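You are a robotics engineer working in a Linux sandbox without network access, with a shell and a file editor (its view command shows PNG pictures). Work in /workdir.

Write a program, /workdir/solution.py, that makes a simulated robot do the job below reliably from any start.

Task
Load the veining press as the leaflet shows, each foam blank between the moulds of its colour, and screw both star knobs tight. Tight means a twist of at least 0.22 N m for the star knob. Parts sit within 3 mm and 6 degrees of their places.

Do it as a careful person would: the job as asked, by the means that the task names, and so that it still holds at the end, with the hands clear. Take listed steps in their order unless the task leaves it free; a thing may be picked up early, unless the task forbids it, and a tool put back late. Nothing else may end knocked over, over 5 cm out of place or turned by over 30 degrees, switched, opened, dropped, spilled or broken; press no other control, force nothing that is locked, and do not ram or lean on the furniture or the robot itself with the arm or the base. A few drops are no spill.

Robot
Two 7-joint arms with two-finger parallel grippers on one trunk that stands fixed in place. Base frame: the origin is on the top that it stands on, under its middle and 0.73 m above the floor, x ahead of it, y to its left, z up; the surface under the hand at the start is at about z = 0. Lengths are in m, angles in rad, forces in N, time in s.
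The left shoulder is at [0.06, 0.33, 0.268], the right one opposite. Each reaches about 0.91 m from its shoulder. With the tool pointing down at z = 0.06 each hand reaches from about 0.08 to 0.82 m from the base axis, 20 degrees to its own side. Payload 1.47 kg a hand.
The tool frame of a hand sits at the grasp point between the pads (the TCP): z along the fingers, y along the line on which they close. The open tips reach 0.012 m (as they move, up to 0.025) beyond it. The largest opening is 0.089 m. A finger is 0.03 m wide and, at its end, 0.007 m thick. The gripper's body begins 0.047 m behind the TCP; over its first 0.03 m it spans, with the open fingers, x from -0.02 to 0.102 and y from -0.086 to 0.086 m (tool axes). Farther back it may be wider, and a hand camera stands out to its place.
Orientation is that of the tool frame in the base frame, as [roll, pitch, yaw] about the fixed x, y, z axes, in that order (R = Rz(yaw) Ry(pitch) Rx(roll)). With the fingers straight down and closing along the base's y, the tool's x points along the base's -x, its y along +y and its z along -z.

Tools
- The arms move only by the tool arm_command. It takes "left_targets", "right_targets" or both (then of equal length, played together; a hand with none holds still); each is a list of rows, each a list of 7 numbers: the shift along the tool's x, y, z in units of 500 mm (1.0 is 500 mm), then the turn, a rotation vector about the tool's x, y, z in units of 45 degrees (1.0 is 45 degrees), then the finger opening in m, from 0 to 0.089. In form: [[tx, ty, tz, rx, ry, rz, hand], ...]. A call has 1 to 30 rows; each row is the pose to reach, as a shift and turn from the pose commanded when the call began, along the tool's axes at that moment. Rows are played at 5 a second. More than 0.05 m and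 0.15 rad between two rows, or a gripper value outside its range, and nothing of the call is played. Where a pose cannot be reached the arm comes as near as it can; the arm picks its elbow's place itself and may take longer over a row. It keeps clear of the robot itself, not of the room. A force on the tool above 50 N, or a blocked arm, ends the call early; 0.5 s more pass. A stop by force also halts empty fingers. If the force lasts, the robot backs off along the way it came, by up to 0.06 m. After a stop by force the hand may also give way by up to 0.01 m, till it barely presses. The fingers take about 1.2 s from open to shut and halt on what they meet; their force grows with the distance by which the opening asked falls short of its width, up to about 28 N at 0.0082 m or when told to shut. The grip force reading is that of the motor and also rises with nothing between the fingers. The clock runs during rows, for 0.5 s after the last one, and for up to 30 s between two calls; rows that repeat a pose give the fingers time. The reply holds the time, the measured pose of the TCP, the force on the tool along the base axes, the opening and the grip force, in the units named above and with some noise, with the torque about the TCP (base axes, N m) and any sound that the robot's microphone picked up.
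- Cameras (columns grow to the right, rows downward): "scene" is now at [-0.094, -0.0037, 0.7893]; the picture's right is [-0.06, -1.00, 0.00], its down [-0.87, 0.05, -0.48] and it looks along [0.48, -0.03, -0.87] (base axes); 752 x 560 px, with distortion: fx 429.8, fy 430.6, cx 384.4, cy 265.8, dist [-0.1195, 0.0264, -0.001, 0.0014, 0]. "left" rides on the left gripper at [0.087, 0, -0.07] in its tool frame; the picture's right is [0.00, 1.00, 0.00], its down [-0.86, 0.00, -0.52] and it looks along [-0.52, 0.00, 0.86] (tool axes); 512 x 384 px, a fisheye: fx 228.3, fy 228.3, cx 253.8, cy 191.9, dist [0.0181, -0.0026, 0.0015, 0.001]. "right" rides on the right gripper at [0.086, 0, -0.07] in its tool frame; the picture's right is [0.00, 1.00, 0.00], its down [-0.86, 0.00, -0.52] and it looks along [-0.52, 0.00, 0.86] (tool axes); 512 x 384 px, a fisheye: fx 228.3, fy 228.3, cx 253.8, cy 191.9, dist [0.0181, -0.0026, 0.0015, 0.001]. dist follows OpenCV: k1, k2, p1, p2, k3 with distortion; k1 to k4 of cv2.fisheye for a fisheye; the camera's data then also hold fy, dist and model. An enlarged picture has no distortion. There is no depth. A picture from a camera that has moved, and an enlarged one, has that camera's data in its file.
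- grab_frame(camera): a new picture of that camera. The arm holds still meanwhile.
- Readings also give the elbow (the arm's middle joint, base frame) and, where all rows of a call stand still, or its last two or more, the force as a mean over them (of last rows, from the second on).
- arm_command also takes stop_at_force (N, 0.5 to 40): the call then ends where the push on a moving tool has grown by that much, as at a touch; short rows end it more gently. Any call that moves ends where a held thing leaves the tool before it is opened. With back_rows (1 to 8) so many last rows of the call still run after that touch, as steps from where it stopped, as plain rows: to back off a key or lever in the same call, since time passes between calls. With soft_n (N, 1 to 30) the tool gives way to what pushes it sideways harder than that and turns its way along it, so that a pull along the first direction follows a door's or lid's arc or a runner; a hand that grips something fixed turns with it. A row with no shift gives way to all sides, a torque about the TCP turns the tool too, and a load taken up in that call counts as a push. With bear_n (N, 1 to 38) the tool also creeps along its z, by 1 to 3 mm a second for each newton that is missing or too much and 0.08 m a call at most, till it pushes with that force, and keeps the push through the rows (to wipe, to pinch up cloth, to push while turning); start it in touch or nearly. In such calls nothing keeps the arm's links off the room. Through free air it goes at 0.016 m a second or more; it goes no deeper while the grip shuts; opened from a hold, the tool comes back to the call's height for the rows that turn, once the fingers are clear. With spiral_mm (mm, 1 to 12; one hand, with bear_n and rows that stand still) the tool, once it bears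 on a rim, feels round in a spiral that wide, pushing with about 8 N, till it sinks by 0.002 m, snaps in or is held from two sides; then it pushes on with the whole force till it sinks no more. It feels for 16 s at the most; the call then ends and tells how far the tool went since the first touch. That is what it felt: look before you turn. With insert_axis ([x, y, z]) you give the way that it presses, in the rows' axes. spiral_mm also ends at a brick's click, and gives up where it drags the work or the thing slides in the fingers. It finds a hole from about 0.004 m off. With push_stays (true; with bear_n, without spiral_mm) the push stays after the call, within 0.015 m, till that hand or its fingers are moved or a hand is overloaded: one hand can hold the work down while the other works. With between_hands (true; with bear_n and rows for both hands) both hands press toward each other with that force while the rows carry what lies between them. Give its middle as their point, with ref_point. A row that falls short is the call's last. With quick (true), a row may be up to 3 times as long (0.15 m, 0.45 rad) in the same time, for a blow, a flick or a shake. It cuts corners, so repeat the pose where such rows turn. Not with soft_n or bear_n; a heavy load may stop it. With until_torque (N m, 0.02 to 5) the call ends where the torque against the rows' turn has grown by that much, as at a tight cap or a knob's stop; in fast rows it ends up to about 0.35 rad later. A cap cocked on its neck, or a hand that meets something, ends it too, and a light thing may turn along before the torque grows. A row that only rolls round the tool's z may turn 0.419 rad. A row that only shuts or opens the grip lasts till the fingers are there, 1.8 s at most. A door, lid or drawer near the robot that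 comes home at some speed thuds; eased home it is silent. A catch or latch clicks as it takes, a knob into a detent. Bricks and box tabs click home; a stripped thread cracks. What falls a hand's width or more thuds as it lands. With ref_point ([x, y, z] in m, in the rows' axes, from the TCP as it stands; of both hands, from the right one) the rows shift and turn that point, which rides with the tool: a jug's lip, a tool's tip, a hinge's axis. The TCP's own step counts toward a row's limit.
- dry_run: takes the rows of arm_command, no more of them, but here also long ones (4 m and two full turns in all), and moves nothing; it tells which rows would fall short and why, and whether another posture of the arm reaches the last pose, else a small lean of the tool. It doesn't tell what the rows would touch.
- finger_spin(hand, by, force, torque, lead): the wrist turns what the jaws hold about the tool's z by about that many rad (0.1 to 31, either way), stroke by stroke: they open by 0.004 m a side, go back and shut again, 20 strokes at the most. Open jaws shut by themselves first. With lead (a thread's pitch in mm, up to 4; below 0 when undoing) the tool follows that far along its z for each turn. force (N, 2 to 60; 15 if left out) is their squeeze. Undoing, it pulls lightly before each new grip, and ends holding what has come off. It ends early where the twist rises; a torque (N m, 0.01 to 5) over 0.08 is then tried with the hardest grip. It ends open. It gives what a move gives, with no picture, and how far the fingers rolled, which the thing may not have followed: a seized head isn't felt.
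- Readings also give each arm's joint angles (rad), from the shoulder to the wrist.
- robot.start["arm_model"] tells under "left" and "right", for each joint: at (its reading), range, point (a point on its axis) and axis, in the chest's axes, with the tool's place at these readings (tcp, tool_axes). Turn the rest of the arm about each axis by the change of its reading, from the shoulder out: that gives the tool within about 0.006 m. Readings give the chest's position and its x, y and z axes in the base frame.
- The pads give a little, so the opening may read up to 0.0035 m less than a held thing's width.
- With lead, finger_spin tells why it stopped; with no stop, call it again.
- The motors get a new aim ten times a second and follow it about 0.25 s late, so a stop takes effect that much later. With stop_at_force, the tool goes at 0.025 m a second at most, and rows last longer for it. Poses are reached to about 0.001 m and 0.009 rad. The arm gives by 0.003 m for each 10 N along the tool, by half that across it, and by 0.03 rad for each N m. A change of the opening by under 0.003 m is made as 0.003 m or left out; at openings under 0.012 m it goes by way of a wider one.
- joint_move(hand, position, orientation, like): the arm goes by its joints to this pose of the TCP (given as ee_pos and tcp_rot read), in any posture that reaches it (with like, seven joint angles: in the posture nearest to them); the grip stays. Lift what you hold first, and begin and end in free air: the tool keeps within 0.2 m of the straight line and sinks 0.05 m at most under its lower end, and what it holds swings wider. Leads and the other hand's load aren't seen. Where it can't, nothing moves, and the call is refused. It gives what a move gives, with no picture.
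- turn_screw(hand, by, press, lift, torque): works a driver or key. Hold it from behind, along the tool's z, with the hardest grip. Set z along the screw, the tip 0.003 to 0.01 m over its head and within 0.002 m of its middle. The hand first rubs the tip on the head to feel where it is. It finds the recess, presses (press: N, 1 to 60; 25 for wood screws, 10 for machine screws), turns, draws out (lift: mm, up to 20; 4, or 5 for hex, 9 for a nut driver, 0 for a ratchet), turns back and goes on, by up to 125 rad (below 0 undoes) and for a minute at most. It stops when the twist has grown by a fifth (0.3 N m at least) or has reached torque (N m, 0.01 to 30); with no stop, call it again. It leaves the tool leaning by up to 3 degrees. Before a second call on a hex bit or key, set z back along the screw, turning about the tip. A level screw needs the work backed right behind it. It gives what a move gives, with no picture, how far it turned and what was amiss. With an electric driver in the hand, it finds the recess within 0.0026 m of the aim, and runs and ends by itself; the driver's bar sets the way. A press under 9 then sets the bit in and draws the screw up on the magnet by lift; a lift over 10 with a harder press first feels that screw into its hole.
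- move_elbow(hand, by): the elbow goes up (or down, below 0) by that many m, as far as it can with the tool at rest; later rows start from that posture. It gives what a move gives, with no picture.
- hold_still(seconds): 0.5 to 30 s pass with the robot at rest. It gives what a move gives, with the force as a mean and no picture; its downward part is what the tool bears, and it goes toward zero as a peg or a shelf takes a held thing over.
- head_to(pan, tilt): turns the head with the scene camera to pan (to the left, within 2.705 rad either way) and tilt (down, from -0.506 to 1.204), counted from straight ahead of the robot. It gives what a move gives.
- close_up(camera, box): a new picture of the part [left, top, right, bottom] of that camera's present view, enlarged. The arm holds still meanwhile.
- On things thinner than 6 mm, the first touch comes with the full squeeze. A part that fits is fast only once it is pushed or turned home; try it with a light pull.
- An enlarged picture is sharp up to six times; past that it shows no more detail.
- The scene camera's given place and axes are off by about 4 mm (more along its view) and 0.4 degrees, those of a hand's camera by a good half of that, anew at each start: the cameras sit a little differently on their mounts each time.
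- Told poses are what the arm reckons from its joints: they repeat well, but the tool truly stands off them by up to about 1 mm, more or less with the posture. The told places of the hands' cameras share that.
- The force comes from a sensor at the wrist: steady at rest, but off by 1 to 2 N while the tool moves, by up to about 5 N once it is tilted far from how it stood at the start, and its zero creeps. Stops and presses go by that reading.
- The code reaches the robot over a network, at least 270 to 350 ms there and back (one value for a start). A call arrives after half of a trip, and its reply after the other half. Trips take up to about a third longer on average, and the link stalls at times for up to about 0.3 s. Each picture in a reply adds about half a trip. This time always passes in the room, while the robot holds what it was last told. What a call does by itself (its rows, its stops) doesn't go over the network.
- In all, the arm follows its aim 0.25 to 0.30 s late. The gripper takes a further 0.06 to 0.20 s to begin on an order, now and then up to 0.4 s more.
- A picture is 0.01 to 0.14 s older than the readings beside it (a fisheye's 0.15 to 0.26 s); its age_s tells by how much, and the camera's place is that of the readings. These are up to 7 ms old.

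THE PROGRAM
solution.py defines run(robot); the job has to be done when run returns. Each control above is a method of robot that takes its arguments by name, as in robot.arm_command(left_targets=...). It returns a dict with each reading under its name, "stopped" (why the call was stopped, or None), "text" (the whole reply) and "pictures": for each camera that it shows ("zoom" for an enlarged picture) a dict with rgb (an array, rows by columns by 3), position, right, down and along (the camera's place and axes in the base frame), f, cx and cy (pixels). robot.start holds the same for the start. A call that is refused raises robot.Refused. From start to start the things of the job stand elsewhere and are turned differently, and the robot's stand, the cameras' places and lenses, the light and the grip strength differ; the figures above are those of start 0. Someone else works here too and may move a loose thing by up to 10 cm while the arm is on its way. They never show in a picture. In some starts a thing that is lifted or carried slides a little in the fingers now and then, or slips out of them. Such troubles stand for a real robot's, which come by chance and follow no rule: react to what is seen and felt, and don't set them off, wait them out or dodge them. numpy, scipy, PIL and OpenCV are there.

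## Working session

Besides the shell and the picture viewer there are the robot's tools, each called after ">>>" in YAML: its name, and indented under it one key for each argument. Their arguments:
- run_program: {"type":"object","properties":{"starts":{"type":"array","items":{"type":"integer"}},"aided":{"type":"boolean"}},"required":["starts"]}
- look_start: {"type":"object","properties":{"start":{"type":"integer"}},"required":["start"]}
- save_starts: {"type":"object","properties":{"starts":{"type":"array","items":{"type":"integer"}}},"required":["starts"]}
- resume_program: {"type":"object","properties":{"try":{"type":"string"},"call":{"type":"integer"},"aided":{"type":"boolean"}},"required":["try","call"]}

Start 0 reads:
time_s: 0.0
left_ee_pos: [0.4377, 0.15, 0.2694]
left_tcp_rot: [3.141, 0.0, 3.141]
left_wrist_force: [0.0, 0.0, 0.0]
left_moment: [0.0, 0.0, 0.0]
left_gripper_width: 0.0889
left_finger_force: 0.0
left_joint angles: [0.695, -0.201, -0.23, 2.129, -0.049, 1.208, -2.656]
left_elbow: [0.0612, 0.345, 0.565]
right_ee_pos: [0.3586, -0.1595, 0.3505]
right_tcp_rot: [3.14, 0.0, 3.138]
right_wrist_force: [0.0, 0.0, 0.0]
right_moment: [0.0, 0.0, 0.0]
right_gripper_width: 0.0889
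right_finger_force: 0.0
right_joint angles: [1.114, -0.517, -0.442, 2.119, -0.213, 1.497, -2.4]
right_elbow: [0.0352, -0.433, 0.5461]
chest position: [-0.0, 0.0002, 0.2679]
chest axes: [[1.0, 0.0, 0.0], [0.0, 1.0, 0.0], [0.0, 0.0, 1.0]]
head pan, tilt: [-0.056, 1.065]
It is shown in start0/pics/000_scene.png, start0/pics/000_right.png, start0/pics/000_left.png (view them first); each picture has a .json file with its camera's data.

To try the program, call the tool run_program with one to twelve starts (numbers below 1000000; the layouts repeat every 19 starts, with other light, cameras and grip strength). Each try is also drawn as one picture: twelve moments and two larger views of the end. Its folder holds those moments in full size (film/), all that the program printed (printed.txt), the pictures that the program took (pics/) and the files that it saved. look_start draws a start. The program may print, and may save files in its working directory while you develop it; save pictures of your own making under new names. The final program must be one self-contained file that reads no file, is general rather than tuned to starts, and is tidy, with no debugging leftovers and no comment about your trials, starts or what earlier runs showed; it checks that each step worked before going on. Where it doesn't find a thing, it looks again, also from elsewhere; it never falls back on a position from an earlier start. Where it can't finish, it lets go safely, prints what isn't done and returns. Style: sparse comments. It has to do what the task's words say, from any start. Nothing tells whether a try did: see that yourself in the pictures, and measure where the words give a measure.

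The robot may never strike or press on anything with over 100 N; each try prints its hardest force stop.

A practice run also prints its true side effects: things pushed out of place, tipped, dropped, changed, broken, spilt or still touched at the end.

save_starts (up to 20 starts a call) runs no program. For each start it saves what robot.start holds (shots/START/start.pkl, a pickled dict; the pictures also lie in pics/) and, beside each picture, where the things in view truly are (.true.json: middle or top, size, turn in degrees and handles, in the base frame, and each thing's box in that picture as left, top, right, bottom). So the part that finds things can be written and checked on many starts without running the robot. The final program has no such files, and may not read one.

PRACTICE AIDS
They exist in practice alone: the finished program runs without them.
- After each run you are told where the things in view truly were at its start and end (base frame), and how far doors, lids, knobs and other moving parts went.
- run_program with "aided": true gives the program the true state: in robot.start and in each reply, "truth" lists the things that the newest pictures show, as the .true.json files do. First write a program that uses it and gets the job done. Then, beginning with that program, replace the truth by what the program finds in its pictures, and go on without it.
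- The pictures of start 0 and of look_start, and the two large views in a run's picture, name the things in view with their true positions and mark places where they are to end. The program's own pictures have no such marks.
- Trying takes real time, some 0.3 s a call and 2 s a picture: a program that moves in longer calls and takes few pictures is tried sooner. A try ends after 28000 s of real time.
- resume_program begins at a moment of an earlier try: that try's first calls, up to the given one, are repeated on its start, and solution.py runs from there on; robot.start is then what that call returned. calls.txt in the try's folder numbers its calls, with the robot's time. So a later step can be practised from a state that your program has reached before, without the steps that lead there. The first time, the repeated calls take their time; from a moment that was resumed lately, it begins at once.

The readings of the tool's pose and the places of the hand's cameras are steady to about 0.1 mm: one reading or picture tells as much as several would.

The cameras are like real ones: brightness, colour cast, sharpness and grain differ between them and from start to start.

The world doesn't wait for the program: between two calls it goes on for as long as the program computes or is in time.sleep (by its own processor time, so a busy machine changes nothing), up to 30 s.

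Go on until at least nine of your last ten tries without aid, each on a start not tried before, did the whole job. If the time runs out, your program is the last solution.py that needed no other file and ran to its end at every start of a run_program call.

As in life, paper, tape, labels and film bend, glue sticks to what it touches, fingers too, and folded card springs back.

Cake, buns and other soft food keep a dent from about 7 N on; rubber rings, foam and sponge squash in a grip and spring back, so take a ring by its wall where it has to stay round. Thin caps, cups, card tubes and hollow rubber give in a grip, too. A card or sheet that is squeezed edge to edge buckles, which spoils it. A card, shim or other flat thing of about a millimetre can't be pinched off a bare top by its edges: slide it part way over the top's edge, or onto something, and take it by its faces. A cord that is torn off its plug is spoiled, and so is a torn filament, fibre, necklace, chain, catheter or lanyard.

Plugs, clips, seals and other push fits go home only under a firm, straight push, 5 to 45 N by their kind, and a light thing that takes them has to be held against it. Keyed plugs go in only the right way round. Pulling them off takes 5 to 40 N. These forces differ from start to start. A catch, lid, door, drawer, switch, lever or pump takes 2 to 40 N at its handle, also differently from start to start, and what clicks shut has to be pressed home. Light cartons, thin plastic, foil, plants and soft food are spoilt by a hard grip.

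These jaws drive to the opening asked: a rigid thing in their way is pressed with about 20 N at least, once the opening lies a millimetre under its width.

```bash
cd /workdir; ls -laR . | head -50; cat start0/pics/*.json; nproc; free -g; python3 -c "import cv2, scipy, numpy, sys; print(cv2.__version__, scipy.__version__, numpy.__version__, sys.version)"
```

```text
.:
total 16
drwxr-xr-x  4 agent agent 4096 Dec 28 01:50 .
drwxr-xr-x 22 root  root  4096 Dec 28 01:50 ..
drwxr-xr-x  2 agent agent 4096 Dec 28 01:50 pics
drwxr-xr-x  3 agent agent 4096 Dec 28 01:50 start0

./pics:
total 8
drwxr-xr-x 2 agent agent 4096 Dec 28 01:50 .
drwxr-xr-x 4 agent agent 4096 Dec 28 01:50 ..

./start0:
total 12
drwxr-xr-x 3 agent agent 4096 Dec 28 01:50 .
drwxr-xr-x 4 agent agent 4096 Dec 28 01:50 ..
drwxr-xr-x 2 agent agent 4096 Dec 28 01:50 pics

./start0/pics:
total 1064
drwxr-xr-x 2 agent agent   4096 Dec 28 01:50 .
drwxr-xr-x 3 agent agent   4096 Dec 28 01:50 ..
-rw-r--r-- 1 agent agent    269 Jan  1  1970 000_left.json
-rw-r--r-- 1 agent agent 248725 Jan  1  1970 000_left.png
-rw-r--r-- 1 agent agent    271 Jan  1  1970 000_right.json
-rw-r--r-- 1 agent agent 280244 Jan  1  1970 000_right.png
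-rw-r--r-- 1 agent agent    278 Jan  1  1970 000_scene.json
-rw-r--r-- 1 agent agent 534831 Jan  1  1970 000_scene.png
{"position": [0.3497, 0.149, 0.3398], "right": [0.0002, 1.0, 0.0027], "down": [0.8552, -0.0016, 0.5182], "along": [0.5182, 0.0023, -0.8552], "f": 228.3, "cx": 253.8, "cy": 191.9, "fy": 228.3, "dist": [0.0181, -0.0026, 0.0015, 0.001], "model": "fisheye", "age_s": 0.229}{"position": [0.2727, -0.1585, 0.4199], "right": [0.0028, 1.0, 0.0048], "down": [0.8551, -0.0049, 0.5185], "along": [0.5185, 0.0026, -0.8551], "f": 228.3, "cx": 253.8, "cy": 191.9, "fy": 228.3, "dist": [0.0181, -0.0026, 0.0015, 0.001], "model": "fisheye", "age_s": 0.216}{"position": [-0.094, -0.0037, 0.7893], "right": [-0.0555, -0.9985, 0.0], "down": [-0.8732, 0.0486, -0.4849], "along": [0.4841, -0.0269, -0.8746], "f": 429.8, "cx": 384.4, "cy": 265.8, "fy": 430.6, "dist": [-0.1195, 0.0264, -0.001, 0.0014, 0], "model": "radial", "age_s": 0.045}2
               total        used        free      shared  buff/cache   available
Mem:               3           0           3           0           0           3
Swap:              0           0           0
4.12.0 1.16.1 2.3.5 3.13.15 (main, Aug  5 2026, 12:25:43) [GCC 15.3.0]
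```

View /workdir/start0/pics/000_scene.png

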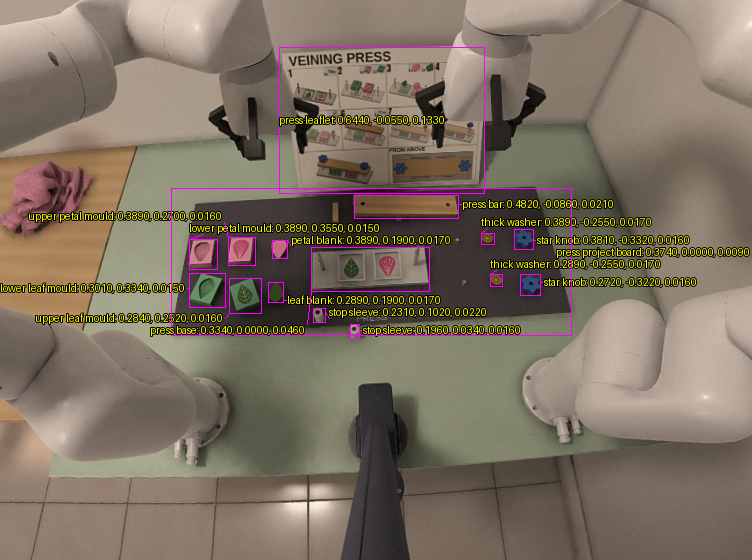

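View /workdir/start0/pics/000_right.png

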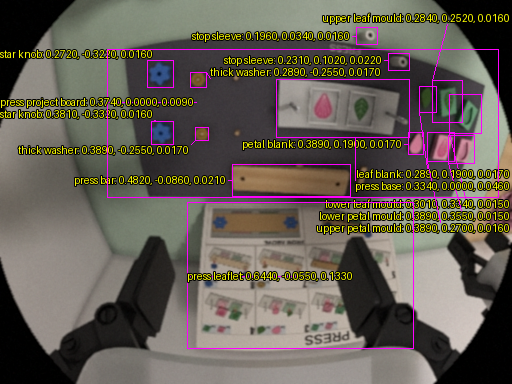

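View /workdir/start0/pics/000_left.png

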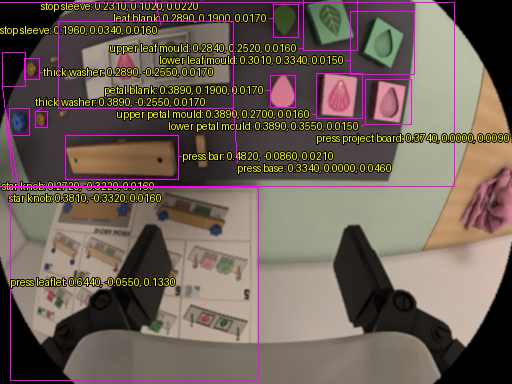

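>>> save_starts:
  starts: [0,1,2,3,4,5,6,7,8,9,10,11,12,13,14,15,16,17,18]

```text
shots/0: start.pkl, pics/000_scene.true.json, pics/000_right.true.json, pics/000_left.true.json
shots/1: start.pkl, pics/000_scene.true.json, pics/000_right.true.json, pics/000_left.true.json
shots/2: start.pkl, pics/000_scene.true.json, pics/000_right.true.json, pics/000_left.true.json
shots/3: start.pkl, pics/000_scene.true.json, pics/000_right.true.json, pics/000_left.true.json
shots/4: start.pkl, pics/000_scene.true.json, pics/000_right.true.json, pics/000_left.true.json
shots/5: start.pkl, pics/000_scene.true.json, pics/000_right.true.json, pics/000_left.true.json
shots/6: start.pkl, pics/000_scene.true.json, pics/000_right.true.json, pics/000_left.true.json
shots/7: start.pkl, pics/000_scene.true.json, pics/000_right.true.json, pics/000_left.true.json
shots/8: start.pkl, pics/000_scene.true.json, pics/000_right.true.json, pics/000_left.true.json
shots/9: start.pkl, pics/000_scene.true.json, pics/000_right.true.json, pics/000_left.true.json
shots/10: start.pkl, pics/000_scene.true.json, pics/000_right.true.json, pics/000_left.true.json
shots/11: start.pkl, pics/000_scene.true.json, pics/000_right.true.json, pics/000_left.true.json
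shots/12: start.pkl, pics/000_scene.true.json, pics/000_right.true.json, pics/000_left.true.json
shots/13: start.pkl, pics/000_scene.true.json, pics/000_right.true.json, pics/000_left.true.json
shots/14: start.pkl, pics/000_scene.true.json, pics/000_right.true.json, pics/000_left.true.json
shots/15: start.pkl, pics/000_scene.true.json, pics/000_right.true.json, pics/000_left.true.json
shots/16: start.pkl, pics/000_scene.true.json, pics/000_right.true.json, pics/000_left.true.json
shots/17: start.pkl, pics/000_scene.true.json, pics/000_right.true.json, pics/000_left.true.json
shots/18: start.pkl, pics/000_scene.true.json, pics/000_right.true.json, pics/000_left.true.json
```

```bash
cd /workdir; ls -R shots | head -40; cat shots/0/pics/*scene*.true.json; python3 -c "
import pickle
s=pickle.load(open('shots/0/start.pkl','rb'))
for k,v in s.items():
    if k=='pictures':
        for c,p in v.items(): print(c,{a:(b if a!='rgb' else b.shape) for a,b in p.items()})
    else: print(k,':',v)
"
```

```text
shots:
0
1
10
11
12
13
14
15
16
17
18
2
3
4
5
6
7
8
9

shots/0:
pics
start.pkl

shots/0/pics:
000_left.json
000_left.png
000_left.true.json
000_right.json
000_right.png
000_right.true.json
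000_scene.json
000_scene.png
000_scene.true.json

shots/1:
pics
start.pkl

{"time_s": 0.0, "things": [{"name": "lower leaf mould", "centre": [0.301, 0.334, 0.015], "size": [0.048, 0.058, 0.018], "yaw": 72.0, "tilt": 0, "foot_top_z": [0.006, 0.024], "box": [189, 273, 225, 307]}, {"name": "leaf blank", "centre": [0.289, 0.19, 0.017], "size": [0.029, 0.045, 0.002], "yaw": -90.0, "tilt": 0, "foot_top_z": [0.016, 0.018], "box": [268, 282, 283, 302]}, {"name": "upper leaf mould", "centre": [0.284, 0.252, 0.016], "size": [0.048, 0.058, 0.019], "yaw": -69.0, "tilt": 0, "foot_top_z": [0.006, 0.025], "box": [229, 278, 261, 313]}, {"name": "stop sleeve", "centre": [0.231, 0.102, 0.022], "size": [0.018, 0.018, 0.032], "yaw": -166.0, "tilt": 0, "foot_top_z": [0.006, 0.038], "box": [313, 308, 325, 322]}, {"name": "thick washer", "centre": [0.289, -0.255, 0.017], "size": [0.024, 0.024, 0.005], "yaw": -90.0, "tilt": 0, "foot_top_z": [0.014, 0.019], "box": [490, 274, 502, 286]}, {"name": "lower petal mould", "centre": [0.389, 0.355, 0.015], "size": [0.048, 0.058, 0.018], "yaw": -90.0, "tilt": 0, "foot_top_z": [0.006, 0.024], "box": [189, 239, 217, 269]}, {"name": "petal blank", "centre": [0.389, 0.19, 0.017], "size": [0.033, 0.045, 0.002], "yaw": -90.0, "tilt": 0, "foot_top_z": [0.016, 0.018], "box": [272, 240, 287, 258]}, {"name": "upper petal mould", "centre": [0.389, 0.27, 0.016], "size": [0.048, 0.058, 0.019], "yaw": -90.0, "tilt": 0, "foot_top_z": [0.006, 0.025], "box": [228, 237, 255, 265]}, {"name": "stop sleeve", "centre": [0.196, 0.034, 0.016], "size": [0.018, 0.018, 0.032], "yaw": 8.0, "tilt": 0, "foot_top_z": [0.0, 0.032], "box": [350, 324, 359, 339]}, {"name": "thick washer", "centre": [0.389, -0.255, 0.017], "size": [0.024, 0.024, 0.005], "yaw": -90.0, "tilt": 0, "foot_top_z":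 [0.014, 0.019], "box": [481, 233, 494, 244]}, {"name": "press bar", "centre": [0.482, -0.086, 0.021], "size": [0.23, 0.052, 0.012], "yaw": -91.0, "tilt": 5, "foot_top_z": [0.006, 0.036], "box": [354, 195, 458, 218]}, {"name": "star knob", "centre": [0.272, -0.322, 0.016], "size": [0.034, 0.039, 0.02], "yaw": 60.0, "tilt": 0, "foot_top_z": [0.006, 0.026], "box": [520, 274, 540, 295]}, {"name": "star knob", "centre": [0.381, -0.332, 0.016], "size": [0.034, 0.039, 0.02], "yaw": 61.0, "tilt": 0, "foot_top_z": [0.006, 0.026], "box": [514, 229, 533, 249]}, {"name": "press project board", "centre": [0.374, 0.0, 0.009], "size": [0.8, 0.32, 0.018], "yaw": -90.0, "tilt": 0, "foot_top_z": [0.0, 0.018], "box": [171, 188, 571, 335]}, {"name": "press base", "centre": [0.334, 0.0, 0.046], "size": [0.235, 0.085, 0.079], "yaw": -90.0, "tilt": 0, "foot_top_z": [0.006, 0.085], "box": [311, 247, 429, 291]}, {"name": "press leaflet", "centre": [0.644, -0.055, 0.133], "size": [0.42, 0.193, 0.265], "yaw": -90.0, "tilt": 0, "foot_top_z": [0.0, 0.265], "box": [279, 47, 484, 193]}]}stopped : None
text : time_s: 0.0
left_ee_pos: [0.4377, 0.15, 0.2694]
left_tcp_rot: [3.141, 0.0, 3.141]
left_wrist_force: [0.0, 0.0, 0.0]
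left_moment: [0.0, 0.0, 0.0]
left_gripper_width: 0.0889
left_finger_force: 0.0
left_joint angles: [0.695, -0.201, -0.23, 2.129, -0.049, 1.208, -2.656]
left_elbow: [0.0612, 0.345, 0.565]
right_ee_pos: [0.3586, -0.1595, 0.3505]
right_tcp_rot: [3.14, 0.0, 3.138]
right_wrist_force: [0.0, 0.0, 0.0]
right_moment: [0.0, 0.0, 0.0]
right_gripper_width: 0.0889
right_finger_force: 0.0
right_joint angles: [1.114, -0.517, -0.442, 2.119, -0.213, 1.497, -2.4]
right_elbow: [0.0352, -0.433, 0.5461]
chest position: [-0.0, 0.0002, 0.2679]
chest axes: [[1.0, 0.0, 0.0], [0.0, 1.0, 0.0], [0.0, 0.0, 1.0]]
head pan, tilt: [-0.056, 1.065]
time_s : 0.0
left_ee_pos : [0.4377, 0.15, 0.2694]
left_tcp_rot : [3.141, 0.0, 3.141]
left_wrist_force : [0.0, 0.0, 0.0]
left_moment : [0.0, 0.0, 0.0]
left_gripper_width : 0.0889
left_finger_force : 0.0
left_joint angles : [0.695, -0.201, -0.23, 2.129, -0.049, 1.208, -2.656]
left_elbow : [0.0612, 0.345, 0.565]
right_ee_pos : [0.3586, -0.1595, 0.3505]
right_tcp_rot : [3.14, 0.0, 3.138]
right_wrist_force : [0.0, 0.0, 0.0]
right_moment : [0.0, 0.0, 0.0]
right_gripper_width : 0.0889
right_finger_force : 0.0
right_joint angles : [1.114, -0.517, -0.442, 2.119, -0.213, 1.497, -2.4]
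right_elbow : [0.0352, -0.433, 0.5461]
chest position : [-0.0, 0.0002, 0.2679]
chest axes : [[1.0, 0.0, 0.0], [0.0, 1.0, 0.0], [0.0, 0.0, 1.0]]
head pan, tilt : [-0.056, 1.065]
scene {'position': array([-0.094 , -0.0037,  0.7893]), 'right': array([-0.0555, -0.9985,  0.    ]), 'down': array([-0.8732,  0.0486, -0.4849]), 'along': array([ 0.4841, -0.0269, -0.8746]), 'f': 429.8, 'cx': 384.4, 'cy': 265.8, 'fy': 430.6, 'dist': array([-0.1195,  0.0264, -0.001 ,  0.0014,  0.    ]), 'model': 'radial', 'age_s': 0.045, 'rgb': (560, 752, 3)}
right {'position': array([ 0.2727, -0.1585,  0.4199]), 'right': array([0.0028, 1.    , 0.0048]), 'down': array([ 0.8551, -0.0049,  0.5185]), 'along': array([ 0.5185,  0.0026, -0.8551]), 'f': 228.3, 'cx': 253.8, 'cy': 191.9, 'fy': 228.3, 'dist': array([ 0.0181, -0.0026,  0.0015,  0.001 ]), 'model': 'fisheye', 'age_s': 0.216, 'rgb': (384, 512, 3)}
left {'position': array([0.3497, 0.149 , 0.3398]), 'right': array([2.0e-04, 1.0e+00, 2.7e-03]), 'down': array([ 0.8552, -0.0016,  0.5182]), 'along': array([ 0.5182,  0.0023, -0.8552]), 'f': 228.3, 'cx': 253.8, 'cy': 191.9, 'fy': 228.3, 'dist': array([ 0.0181, -0.0026,  0.0015,  0.001 ]), 'model': 'fisheye', 'age_s': 0.229, 'rgb': (384, 512, 3)}
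arm_model : {'left': {'at': [0.69412, -0.20089, -0.23021, 2.12913, -0.04852, 1.20812, -2.65604], 'range': [[-3.05433, 3.05433], [-2.02458, 2.05949], [-3.05433, 3.05433], [-0.05236, 3.15905], [-3.05433, 3.05433], [-1.65806, 3.10669], [-3.05433, 3.05433]], 'point': [[0.06, 0.33, 0.0], [0.06, 0.33, 0.0], [0.015, 0.3674, 0.2871], [0.0612, 0.3446, 0.2973], [0.3705, 0.1856, 0.2484], [0.3705, 0.1856, 0.2484], [0.4377, 0.1501, 0.1514]], 'axis': [[0.0, 0.0, -1.0], [0.6397, 0.7686, 0.0], [0.1534, -0.1277, -0.9799], [0.451, 0.8914, -0.0456], [-0.827, 0.4365, 0.3543], [0.4668, 0.8844, -0.0001], [-0.0004, 0.0004, 1.0]], 'slides': [False, False, False, False, False, False, False], 'tcp': [0.4378, 0.15, 0.0016], 'tool_axes': [[-1.0, 0.0001, -0.0004], [0.0001, 1.0, -0.0004], [0.0004, -0.0004, -1.0]]}, 'right': {'at': [1.11335, -0.51592, -0.44192, 2.11866, -0.21223, 1.49662, -2.40018], 'range': [[-3.05433, 3.05433], [-2.02458, 2.05949], [-3.05433, 3.05433], [-0.05236, 3.15905], [-3.05433, 3.05433], [-1.65806, 3.10669], [-3.05433, 3.05433]], 'point': [[0.06, -0.33, 0.0], [0.06, -0.33, 0.0], [-0.0038, -0.4597, 0.2549], [0.0345, -0.4325, 0.2783], [0.3022, -0.211, 0.3291], [0.3022, -0.211, 0.3291], [0.3585, -0.1596, 0.2322]], 'axis': [[0.0, 0.0, 1.0], [-0.8972, 0.4416, 0.0], [-0.2178, -0.4426, 0.8699], [-0.6468, 0.7329, 0.2109], [0.7374, 0.6716, -0.0724], [-0.6733, 0.7394, 0.0008], [0.0007, 0.0017, -1.0]], 'slides': [False, False, False, False, False, False, False], 'tcp': [0.3586, -0.1594, 0.0824], 'tool_axes': [[-1.0, 0.0027, -0.0007], [0.0027, 1.0, 0.0017], [0.0007, 0.0017, -1.0]]}}
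```

```bash
cd /workdir; cat > mont.py <<'E'
import sys, cv2, numpy as np
def mont(files, cols, out, crop=None, scale=1, labels=None):
    ims=[]
    for i,f in enumerate(files):
        im=cv2.imread(f) if isinstance(f,str) else f
        if crop: im=im[crop[1]:crop[3],crop[0]:crop[2]]
        im=cv2.resize(im,None,fx=scale,fy=scale,interpolation=cv2.INTER_CUBIC if scale>1 else cv2.INTER_AREA)
        if labels: cv2.putText(im,str(labels[i]),(4,16),0,0.55,(0,255,255),2)
        ims.append(im)
    h=max(i.shape[0] for i in ims); w=max(i.shape[1] for i in ims)
    rows=(len(ims)+cols-1)//cols
    M=np.zeros((rows*h,cols*w,3),np.uint8)
    for k,im in enumerate(ims):
        M[(k//cols)*h:(k//cols)*h+im.shape[0],(k%cols)*w:(k%cols)*w+im.shape[1]]=im
    cv2.imwrite(out,M)
E
python3 -c "
from mont import *
mont([f'shots/{i}/pics/000_scene.png' for i in range(9)],3,'m1.png',crop=(80,0,680,420),labels=list(range(9)))
mont([f'shots/{i}/pics/000_scene.png' for i in range(9,19)],3,'m2.png',crop=(80,0,680,420),labels=list(range(9,19)))
"
python3 - <<'E'
import json
for s in range(19):
    t=json.load(open(f'/workdir/shots/{s}/pics/000_scene.true.json'))['things']
    print('---',s,len(t))
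    for x in sorted(t,key=lambda x:x['name']): print('  ',x['name'],x['centre'],x['size'],x['yaw'],x['tilt'],x['foot_top_z'], [k for k in x if k not in ('name','centre','size','yaw','tilt','foot_top_z','box')] or '')
    if s>=5: break
E
```

```text
--- 0 16
   leaf blank [0.289, 0.19, 0.017] [0.029, 0.045, 0.002] -90.0 0 [0.016, 0.018] 
   lower leaf mould [0.301, 0.334, 0.015] [0.048, 0.058, 0.018] 72.0 0 [0.006, 0.024] 
   lower petal mould [0.389, 0.355, 0.015] [0.048, 0.058, 0.018] -90.0 0 [0.006, 0.024] 
   petal blank [0.389, 0.19, 0.017] [0.033, 0.045, 0.002] -90.0 0 [0.016, 0.018] 
   press bar [0.482, -0.086, 0.021] [0.23, 0.052, 0.012] -91.0 5 [0.006, 0.036] 
   press base [0.334, 0.0, 0.046] [0.235, 0.085, 0.079] -90.0 0 [0.006, 0.085] 
   press leaflet [0.644, -0.055, 0.133] [0.42, 0.193, 0.265] -90.0 0 [0.0, 0.265] 
   press project board [0.374, 0.0, 0.009] [0.8, 0.32, 0.018] -90.0 0 [0.0, 0.018] 
   star knob [0.272, -0.322, 0.016] [0.034, 0.039, 0.02] 60.0 0 [0.006, 0.026] 
   star knob [0.381, -0.332, 0.016] [0.034, 0.039, 0.02] 61.0 0 [0.006, 0.026] 
   stop sleeve [0.231, 0.102, 0.022] [0.018, 0.018, 0.032] -166.0 0 [0.006, 0.038] 
   stop sleeve [0.196, 0.034, 0.016] [0.018, 0.018, 0.032] 8.0 0 [0.0, 0.032] 
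   thick washer [0.289, -0.255, 0.017] [0.024, 0.024, 0.005] -90.0 0 [0.014, 0.019] 
   thick washer [0.389, -0.255, 0.017] [0.024, 0.024, 0.005] -90.0 0 [0.014, 0.019] 
   upper leaf mould [0.284, 0.252, 0.016] [0.048, 0.058, 0.019] -69.0 0 [0.006, 0.025] 
   upper petal mould [0.389, 0.27, 0.016] [0.048, 0.058, 0.019] -90.0 0 [0.006, 0.025] 
--- 1 16
   leaf blank [0.289, 0.19, 0.017] [0.029, 0.045, 0.002] -90.0 0 [0.016, 0.018] 
   lower leaf mould [0.289, 0.355, 0.015] [0.048, 0.058, 0.018] -90.0 0 [0.006, 0.024] 
   lower petal mould [0.389, 0.355, 0.015] [0.048, 0.058, 0.018] -90.0 0 [0.006, 0.024] 
   petal blank [0.389, 0.19, 0.017] [0.033, 0.045, 0.002] -90.0 0 [0.016, 0.018] 
   press bar [0.479, 0.0, 0.022] [0.23, 0.052, 0.012] -90.0 0 [0.016, 0.028] 
   press base [0.334, 0.0, 0.046] [0.235, 0.085, 0.079] -90.0 0 [0.006, 0.085] 
   press leaflet [0.639, 0.0, 0.133] [0.42, 0.193, 0.265] -90.0 0 [0.0, 0.265] 
   press project board [0.374, 0.0, 0.009] [0.8, 0.32, 0.018] -90.0 0 [0.0, 0.018] 
   star knob [0.289, -0.34, 0.016] [0.034, 0.039, 0.02] -90.0 0 [0.006, 0.026] 
   star knob [0.389, -0.34, 0.016] [0.034, 0.039, 0.02] -90.0 0 [0.006, 0.026] 
   stop sleeve [0.248, -0.288, 0.022] [0.018, 0.018, 0.032] -133.0 0 [0.006, 0.038] 
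   stop sleeve [0.472, -0.138, 0.022] [0.018, 0.018, 0.032] 176.0 0 [0.006, 0.038] 
   thick washer [0.289, -0.255, 0.017] [0.024, 0.024, 0.005] -90.0 0 [0.014, 0.019] 
   thick washer [0.389, -0.255, 0.017] [0.024, 0.024, 0.005] -90.0 0 [0.014, 0.019] 
   upper leaf mould [0.275, 0.281, 0.016] [0.048, 0.058, 0.019] -13.0 0 [0.006, 0.025] 
   upper petal mould [0.389, 0.27, 0.016] [0.048, 0.058, 0.019] -90.0 0 [0.006, 0.025] 
--- 2 16
   leaf blank [0.239, 0.14, 0.017] [0.029, 0.045, 0.002] -90.0 0 [0.016, 0.018] 
   lower leaf mould [0.246, 0.319, 0.015] [0.048, 0.058, 0.018] -104.0 0 [0.006, 0.024] 
   lower petal mould [0.349, 0.314, 0.015] [0.048, 0.058, 0.018] -132.0 0 [0.006, 0.024] 
   petal blank [0.339, 0.14, 0.017] [0.033, 0.045, 0.002] -90.0 0 [0.016, 0.018] 
   press bar [0.413, -0.229, 0.017] [0.23, 0.052, 0.012] -104.0 3 [0.006, 0.029] 
   press base [0.284, -0.05, 0.046] [0.235, 0.085, 0.079] -90.0 0 [0.006, 0.085] 
   press leaflet [0.592, -0.089, 0.133] [0.42, 0.193, 0.265] -90.0 0 [0.0, 0.265] 
   press project board [0.324, -0.05, 0.009] [0.8, 0.32, 0.018] -90.0 0 [0.0, 0.018] 
   star knob [0.239, -0.39, 0.016] [0.034, 0.039, 0.02] -90.0 0 [0.006, 0.026] 
   star knob [0.332, -0.397, 0.016] [0.034, 0.039, 0.02] 170.0 0 [0.006, 0.026] 
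   stop sleeve [0.211, -0.467, 0.016] [0.018, 0.018, 0.032] 100.0 0 [0.0, 0.032] 
   stop sleeve [0.185, -0.341, 0.022] [0.018, 0.018, 0.032] -150.0 0 [0.006, 0.038] 
   thick washer [0.239, -0.305, 0.017] [0.024, 0.024, 0.005] -90.0 0 [0.014, 0.019] 
   thick washer [0.339, -0.305, 0.017] [0.024, 0.024, 0.005] -90.0 0 [0.014, 0.019] 
   upper leaf mould [0.239, 0.22, 0.016] [0.048, 0.058, 0.019] -90.0 0 [0.006, 0.025] 
   upper petal mould [0.339, 0.22, 0.016] [0.048, 0.058, 0.019] -90.0 0 [0.006, 0.025] 
--- 3 16
   leaf blank [0.289, 0.09, 0.017] [0.029, 0.045, 0.002] -90.0 0 [0.016, 0.018] 
   lower leaf mould [0.289, 0.255, 0.015] [0.048, 0.058, 0.018] -90.0 0 [0.006, 0.024] 
   lower petal mould [0.379, 0.268, 0.015] [0.048, 0.058, 0.018] 14.0 0 [0.006, 0.024] 
   petal blank [0.389, 0.09, 0.017] [0.033, 0.045, 0.002] -90.0 0 [0.016, 0.018] 
   press bar [0.459, -0.022, 0.022] [0.23, 0.052, 0.012] -91.0 5 [0.006, 0.038] 
   press base [0.334, -0.1, 0.046] [0.235, 0.085, 0.079] -90.0 0 [0.006, 0.085] 
   press leaflet [0.639, -0.1, 0.133] [0.42, 0.193, 0.265] -90.0 0 [0.0, 0.265] 
   press project board [0.374, -0.1, 0.009] [0.8, 0.32, 0.018] -90.0 0 [0.0, 0.018] 
   star knob [0.289, -0.44, 0.016] [0.034, 0.039, 0.02] -90.0 0 [0.006, 0.026] 
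   star knob [0.389, -0.44, 0.016] [0.034, 0.039, 0.02] -90.0 0 [0.006, 0.026] 
   stop sleeve [0.488, -0.292, 0.022] [0.018, 0.018, 0.032] 18.0 0 [0.006, 0.038] 
   stop sleeve [0.485, -0.414, 0.022] [0.018, 0.018, 0.032] -170.0 0 [0.006, 0.038] 
   thick washer [0.289, -0.355, 0.017] [0.024, 0.024, 0.005] -90.0 0 [0.014, 0.019] 
   thick washer [0.389, -0.355, 0.017] [0.024, 0.024, 0.005] -90.0 0 [0.014, 0.019] 
   upper leaf mould [0.289, 0.17, 0.016] [0.048, 0.058, 0.019] -90.0 0 [0.006, 0.025] 
   upper petal mould [0.371, 0.151, 0.016] [0.048, 0.058, 0.019] -4.0 0 [0.006, 0.025] 
--- 4 16
   leaf blank [0.239, 0.29, 0.017] [0.029, 0.045, 0.002] -90.0 0 [0.016, 0.018] 
   lower leaf mould [0.224, 0.458, 0.015] [0.048, 0.058, 0.018] 149.0 0 [0.006, 0.024] 
   lower petal mould [0.339, 0.455, 0.015] [0.048, 0.058, 0.018] -90.0 0 [0.006, 0.024] 
   petal blank [0.339, 0.29, 0.017] [0.033, 0.045, 0.002] -90.0 0 [0.016, 0.018] 
   press bar [0.429, 0.1, 0.022] [0.23, 0.052, 0.012] -90.0 0 [0.016, 0.028] 
   press base [0.284, 0.1, 0.046] [0.235, 0.085, 0.079] -90.0 0 [0.006, 0.085] 
   press leaflet [0.589, 0.1, 0.133] [0.42, 0.193, 0.265] -90.0 0 [0.0, 0.265] 
   press project board [0.324, 0.1, 0.009] [0.8, 0.32, 0.018] -90.0 0 [0.0, 0.018] 
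   star knob [0.239, -0.24, 0.016] [0.034, 0.039, 0.02] -90.0 0 [0.006, 0.026] 
   star knob [0.356, -0.241, 0.016] [0.034, 0.039, 0.02] -19.0 0 [0.006, 0.026] 
   stop sleeve [0.368, 0.013, 0.022] [0.018, 0.018, 0.032] 103.0 0 [0.006, 0.038] 
   stop sleeve [0.208, -0.196, 0.022] [0.018, 0.018, 0.032] -169.0 0 [0.006, 0.038] 
   thick washer [0.239, -0.155, 0.017] [0.024, 0.024, 0.005] -90.0 0 [0.014, 0.019] 
   thick washer [0.339, -0.155, 0.017] [0.024, 0.024, 0.005] -90.0 0 [0.014, 0.019] 
   upper leaf mould [0.239, 0.37, 0.016] [0.048, 0.058, 0.019] -90.0 0 [0.006, 0.025] 
   upper petal mould [0.353, 0.37, 0.016] [0.048, 0.058, 0.019] 130.0 0 [0.006, 0.025] 
--- 5 16
   leaf blank [0.239, 0.24, 0.017] [0.029, 0.045, 0.002] -90.0 0 [0.016, 0.018] 
   lower leaf mould [0.239, 0.405, 0.015] [0.048, 0.058, 0.018] -90.0 0 [0.006, 0.024] 
   lower petal mould [0.339, 0.405, 0.015] [0.048, 0.058, 0.018] -90.0 0 [0.006, 0.024] 
   petal blank [0.339, 0.24, 0.017] [0.033, 0.045, 0.002] -90.0 0 [0.016, 0.018] 
   press bar [0.418, 0.013, 0.022] [0.23, 0.052, 0.012] 81.0 0 [0.016, 0.028] 
   press base [0.284, 0.05, 0.046] [0.235, 0.085, 0.079] -90.0 0 [0.006, 0.085] 
   press leaflet [0.596, 0.033, 0.133] [0.42, 0.193, 0.265] -89.0 0 [0.0, 0.265] 
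   press project board [0.324, 0.05, 0.009] [0.8, 0.32, 0.018] -90.0 0 [0.0, 0.018] 
   star knob [0.239, -0.29, 0.016] [0.034, 0.039, 0.02] -90.0 0 [0.006, 0.026] 
   star knob [0.339, -0.29, 0.016] [0.034, 0.039, 0.02] -90.0 0 [0.006, 0.026] 
   stop sleeve [0.389, -0.262, 0.022] [0.018, 0.018, 0.032] -160.0 0 [0.006, 0.038] 
   stop sleeve [0.197, -0.037, 0.022] [0.018, 0.018, 0.032] -162.0 0 [0.006, 0.038] 
   thick washer [0.239, -0.205, 0.017] [0.024, 0.024, 0.005] -90.0 0 [0.014, 0.019] 
   thick washer [0.339, -0.205, 0.017] [0.024, 0.024, 0.005] -90.0 0 [0.014, 0.019] 
   upper leaf mould [0.239, 0.32, 0.016] [0.048, 0.058, 0.019] -90.0 0 [0.006, 0.025] 
   upper petal mould [0.355, 0.322, 0.016] [0.048, 0.058, 0.019] 134.0 0 [0.006, 0.025] 
```

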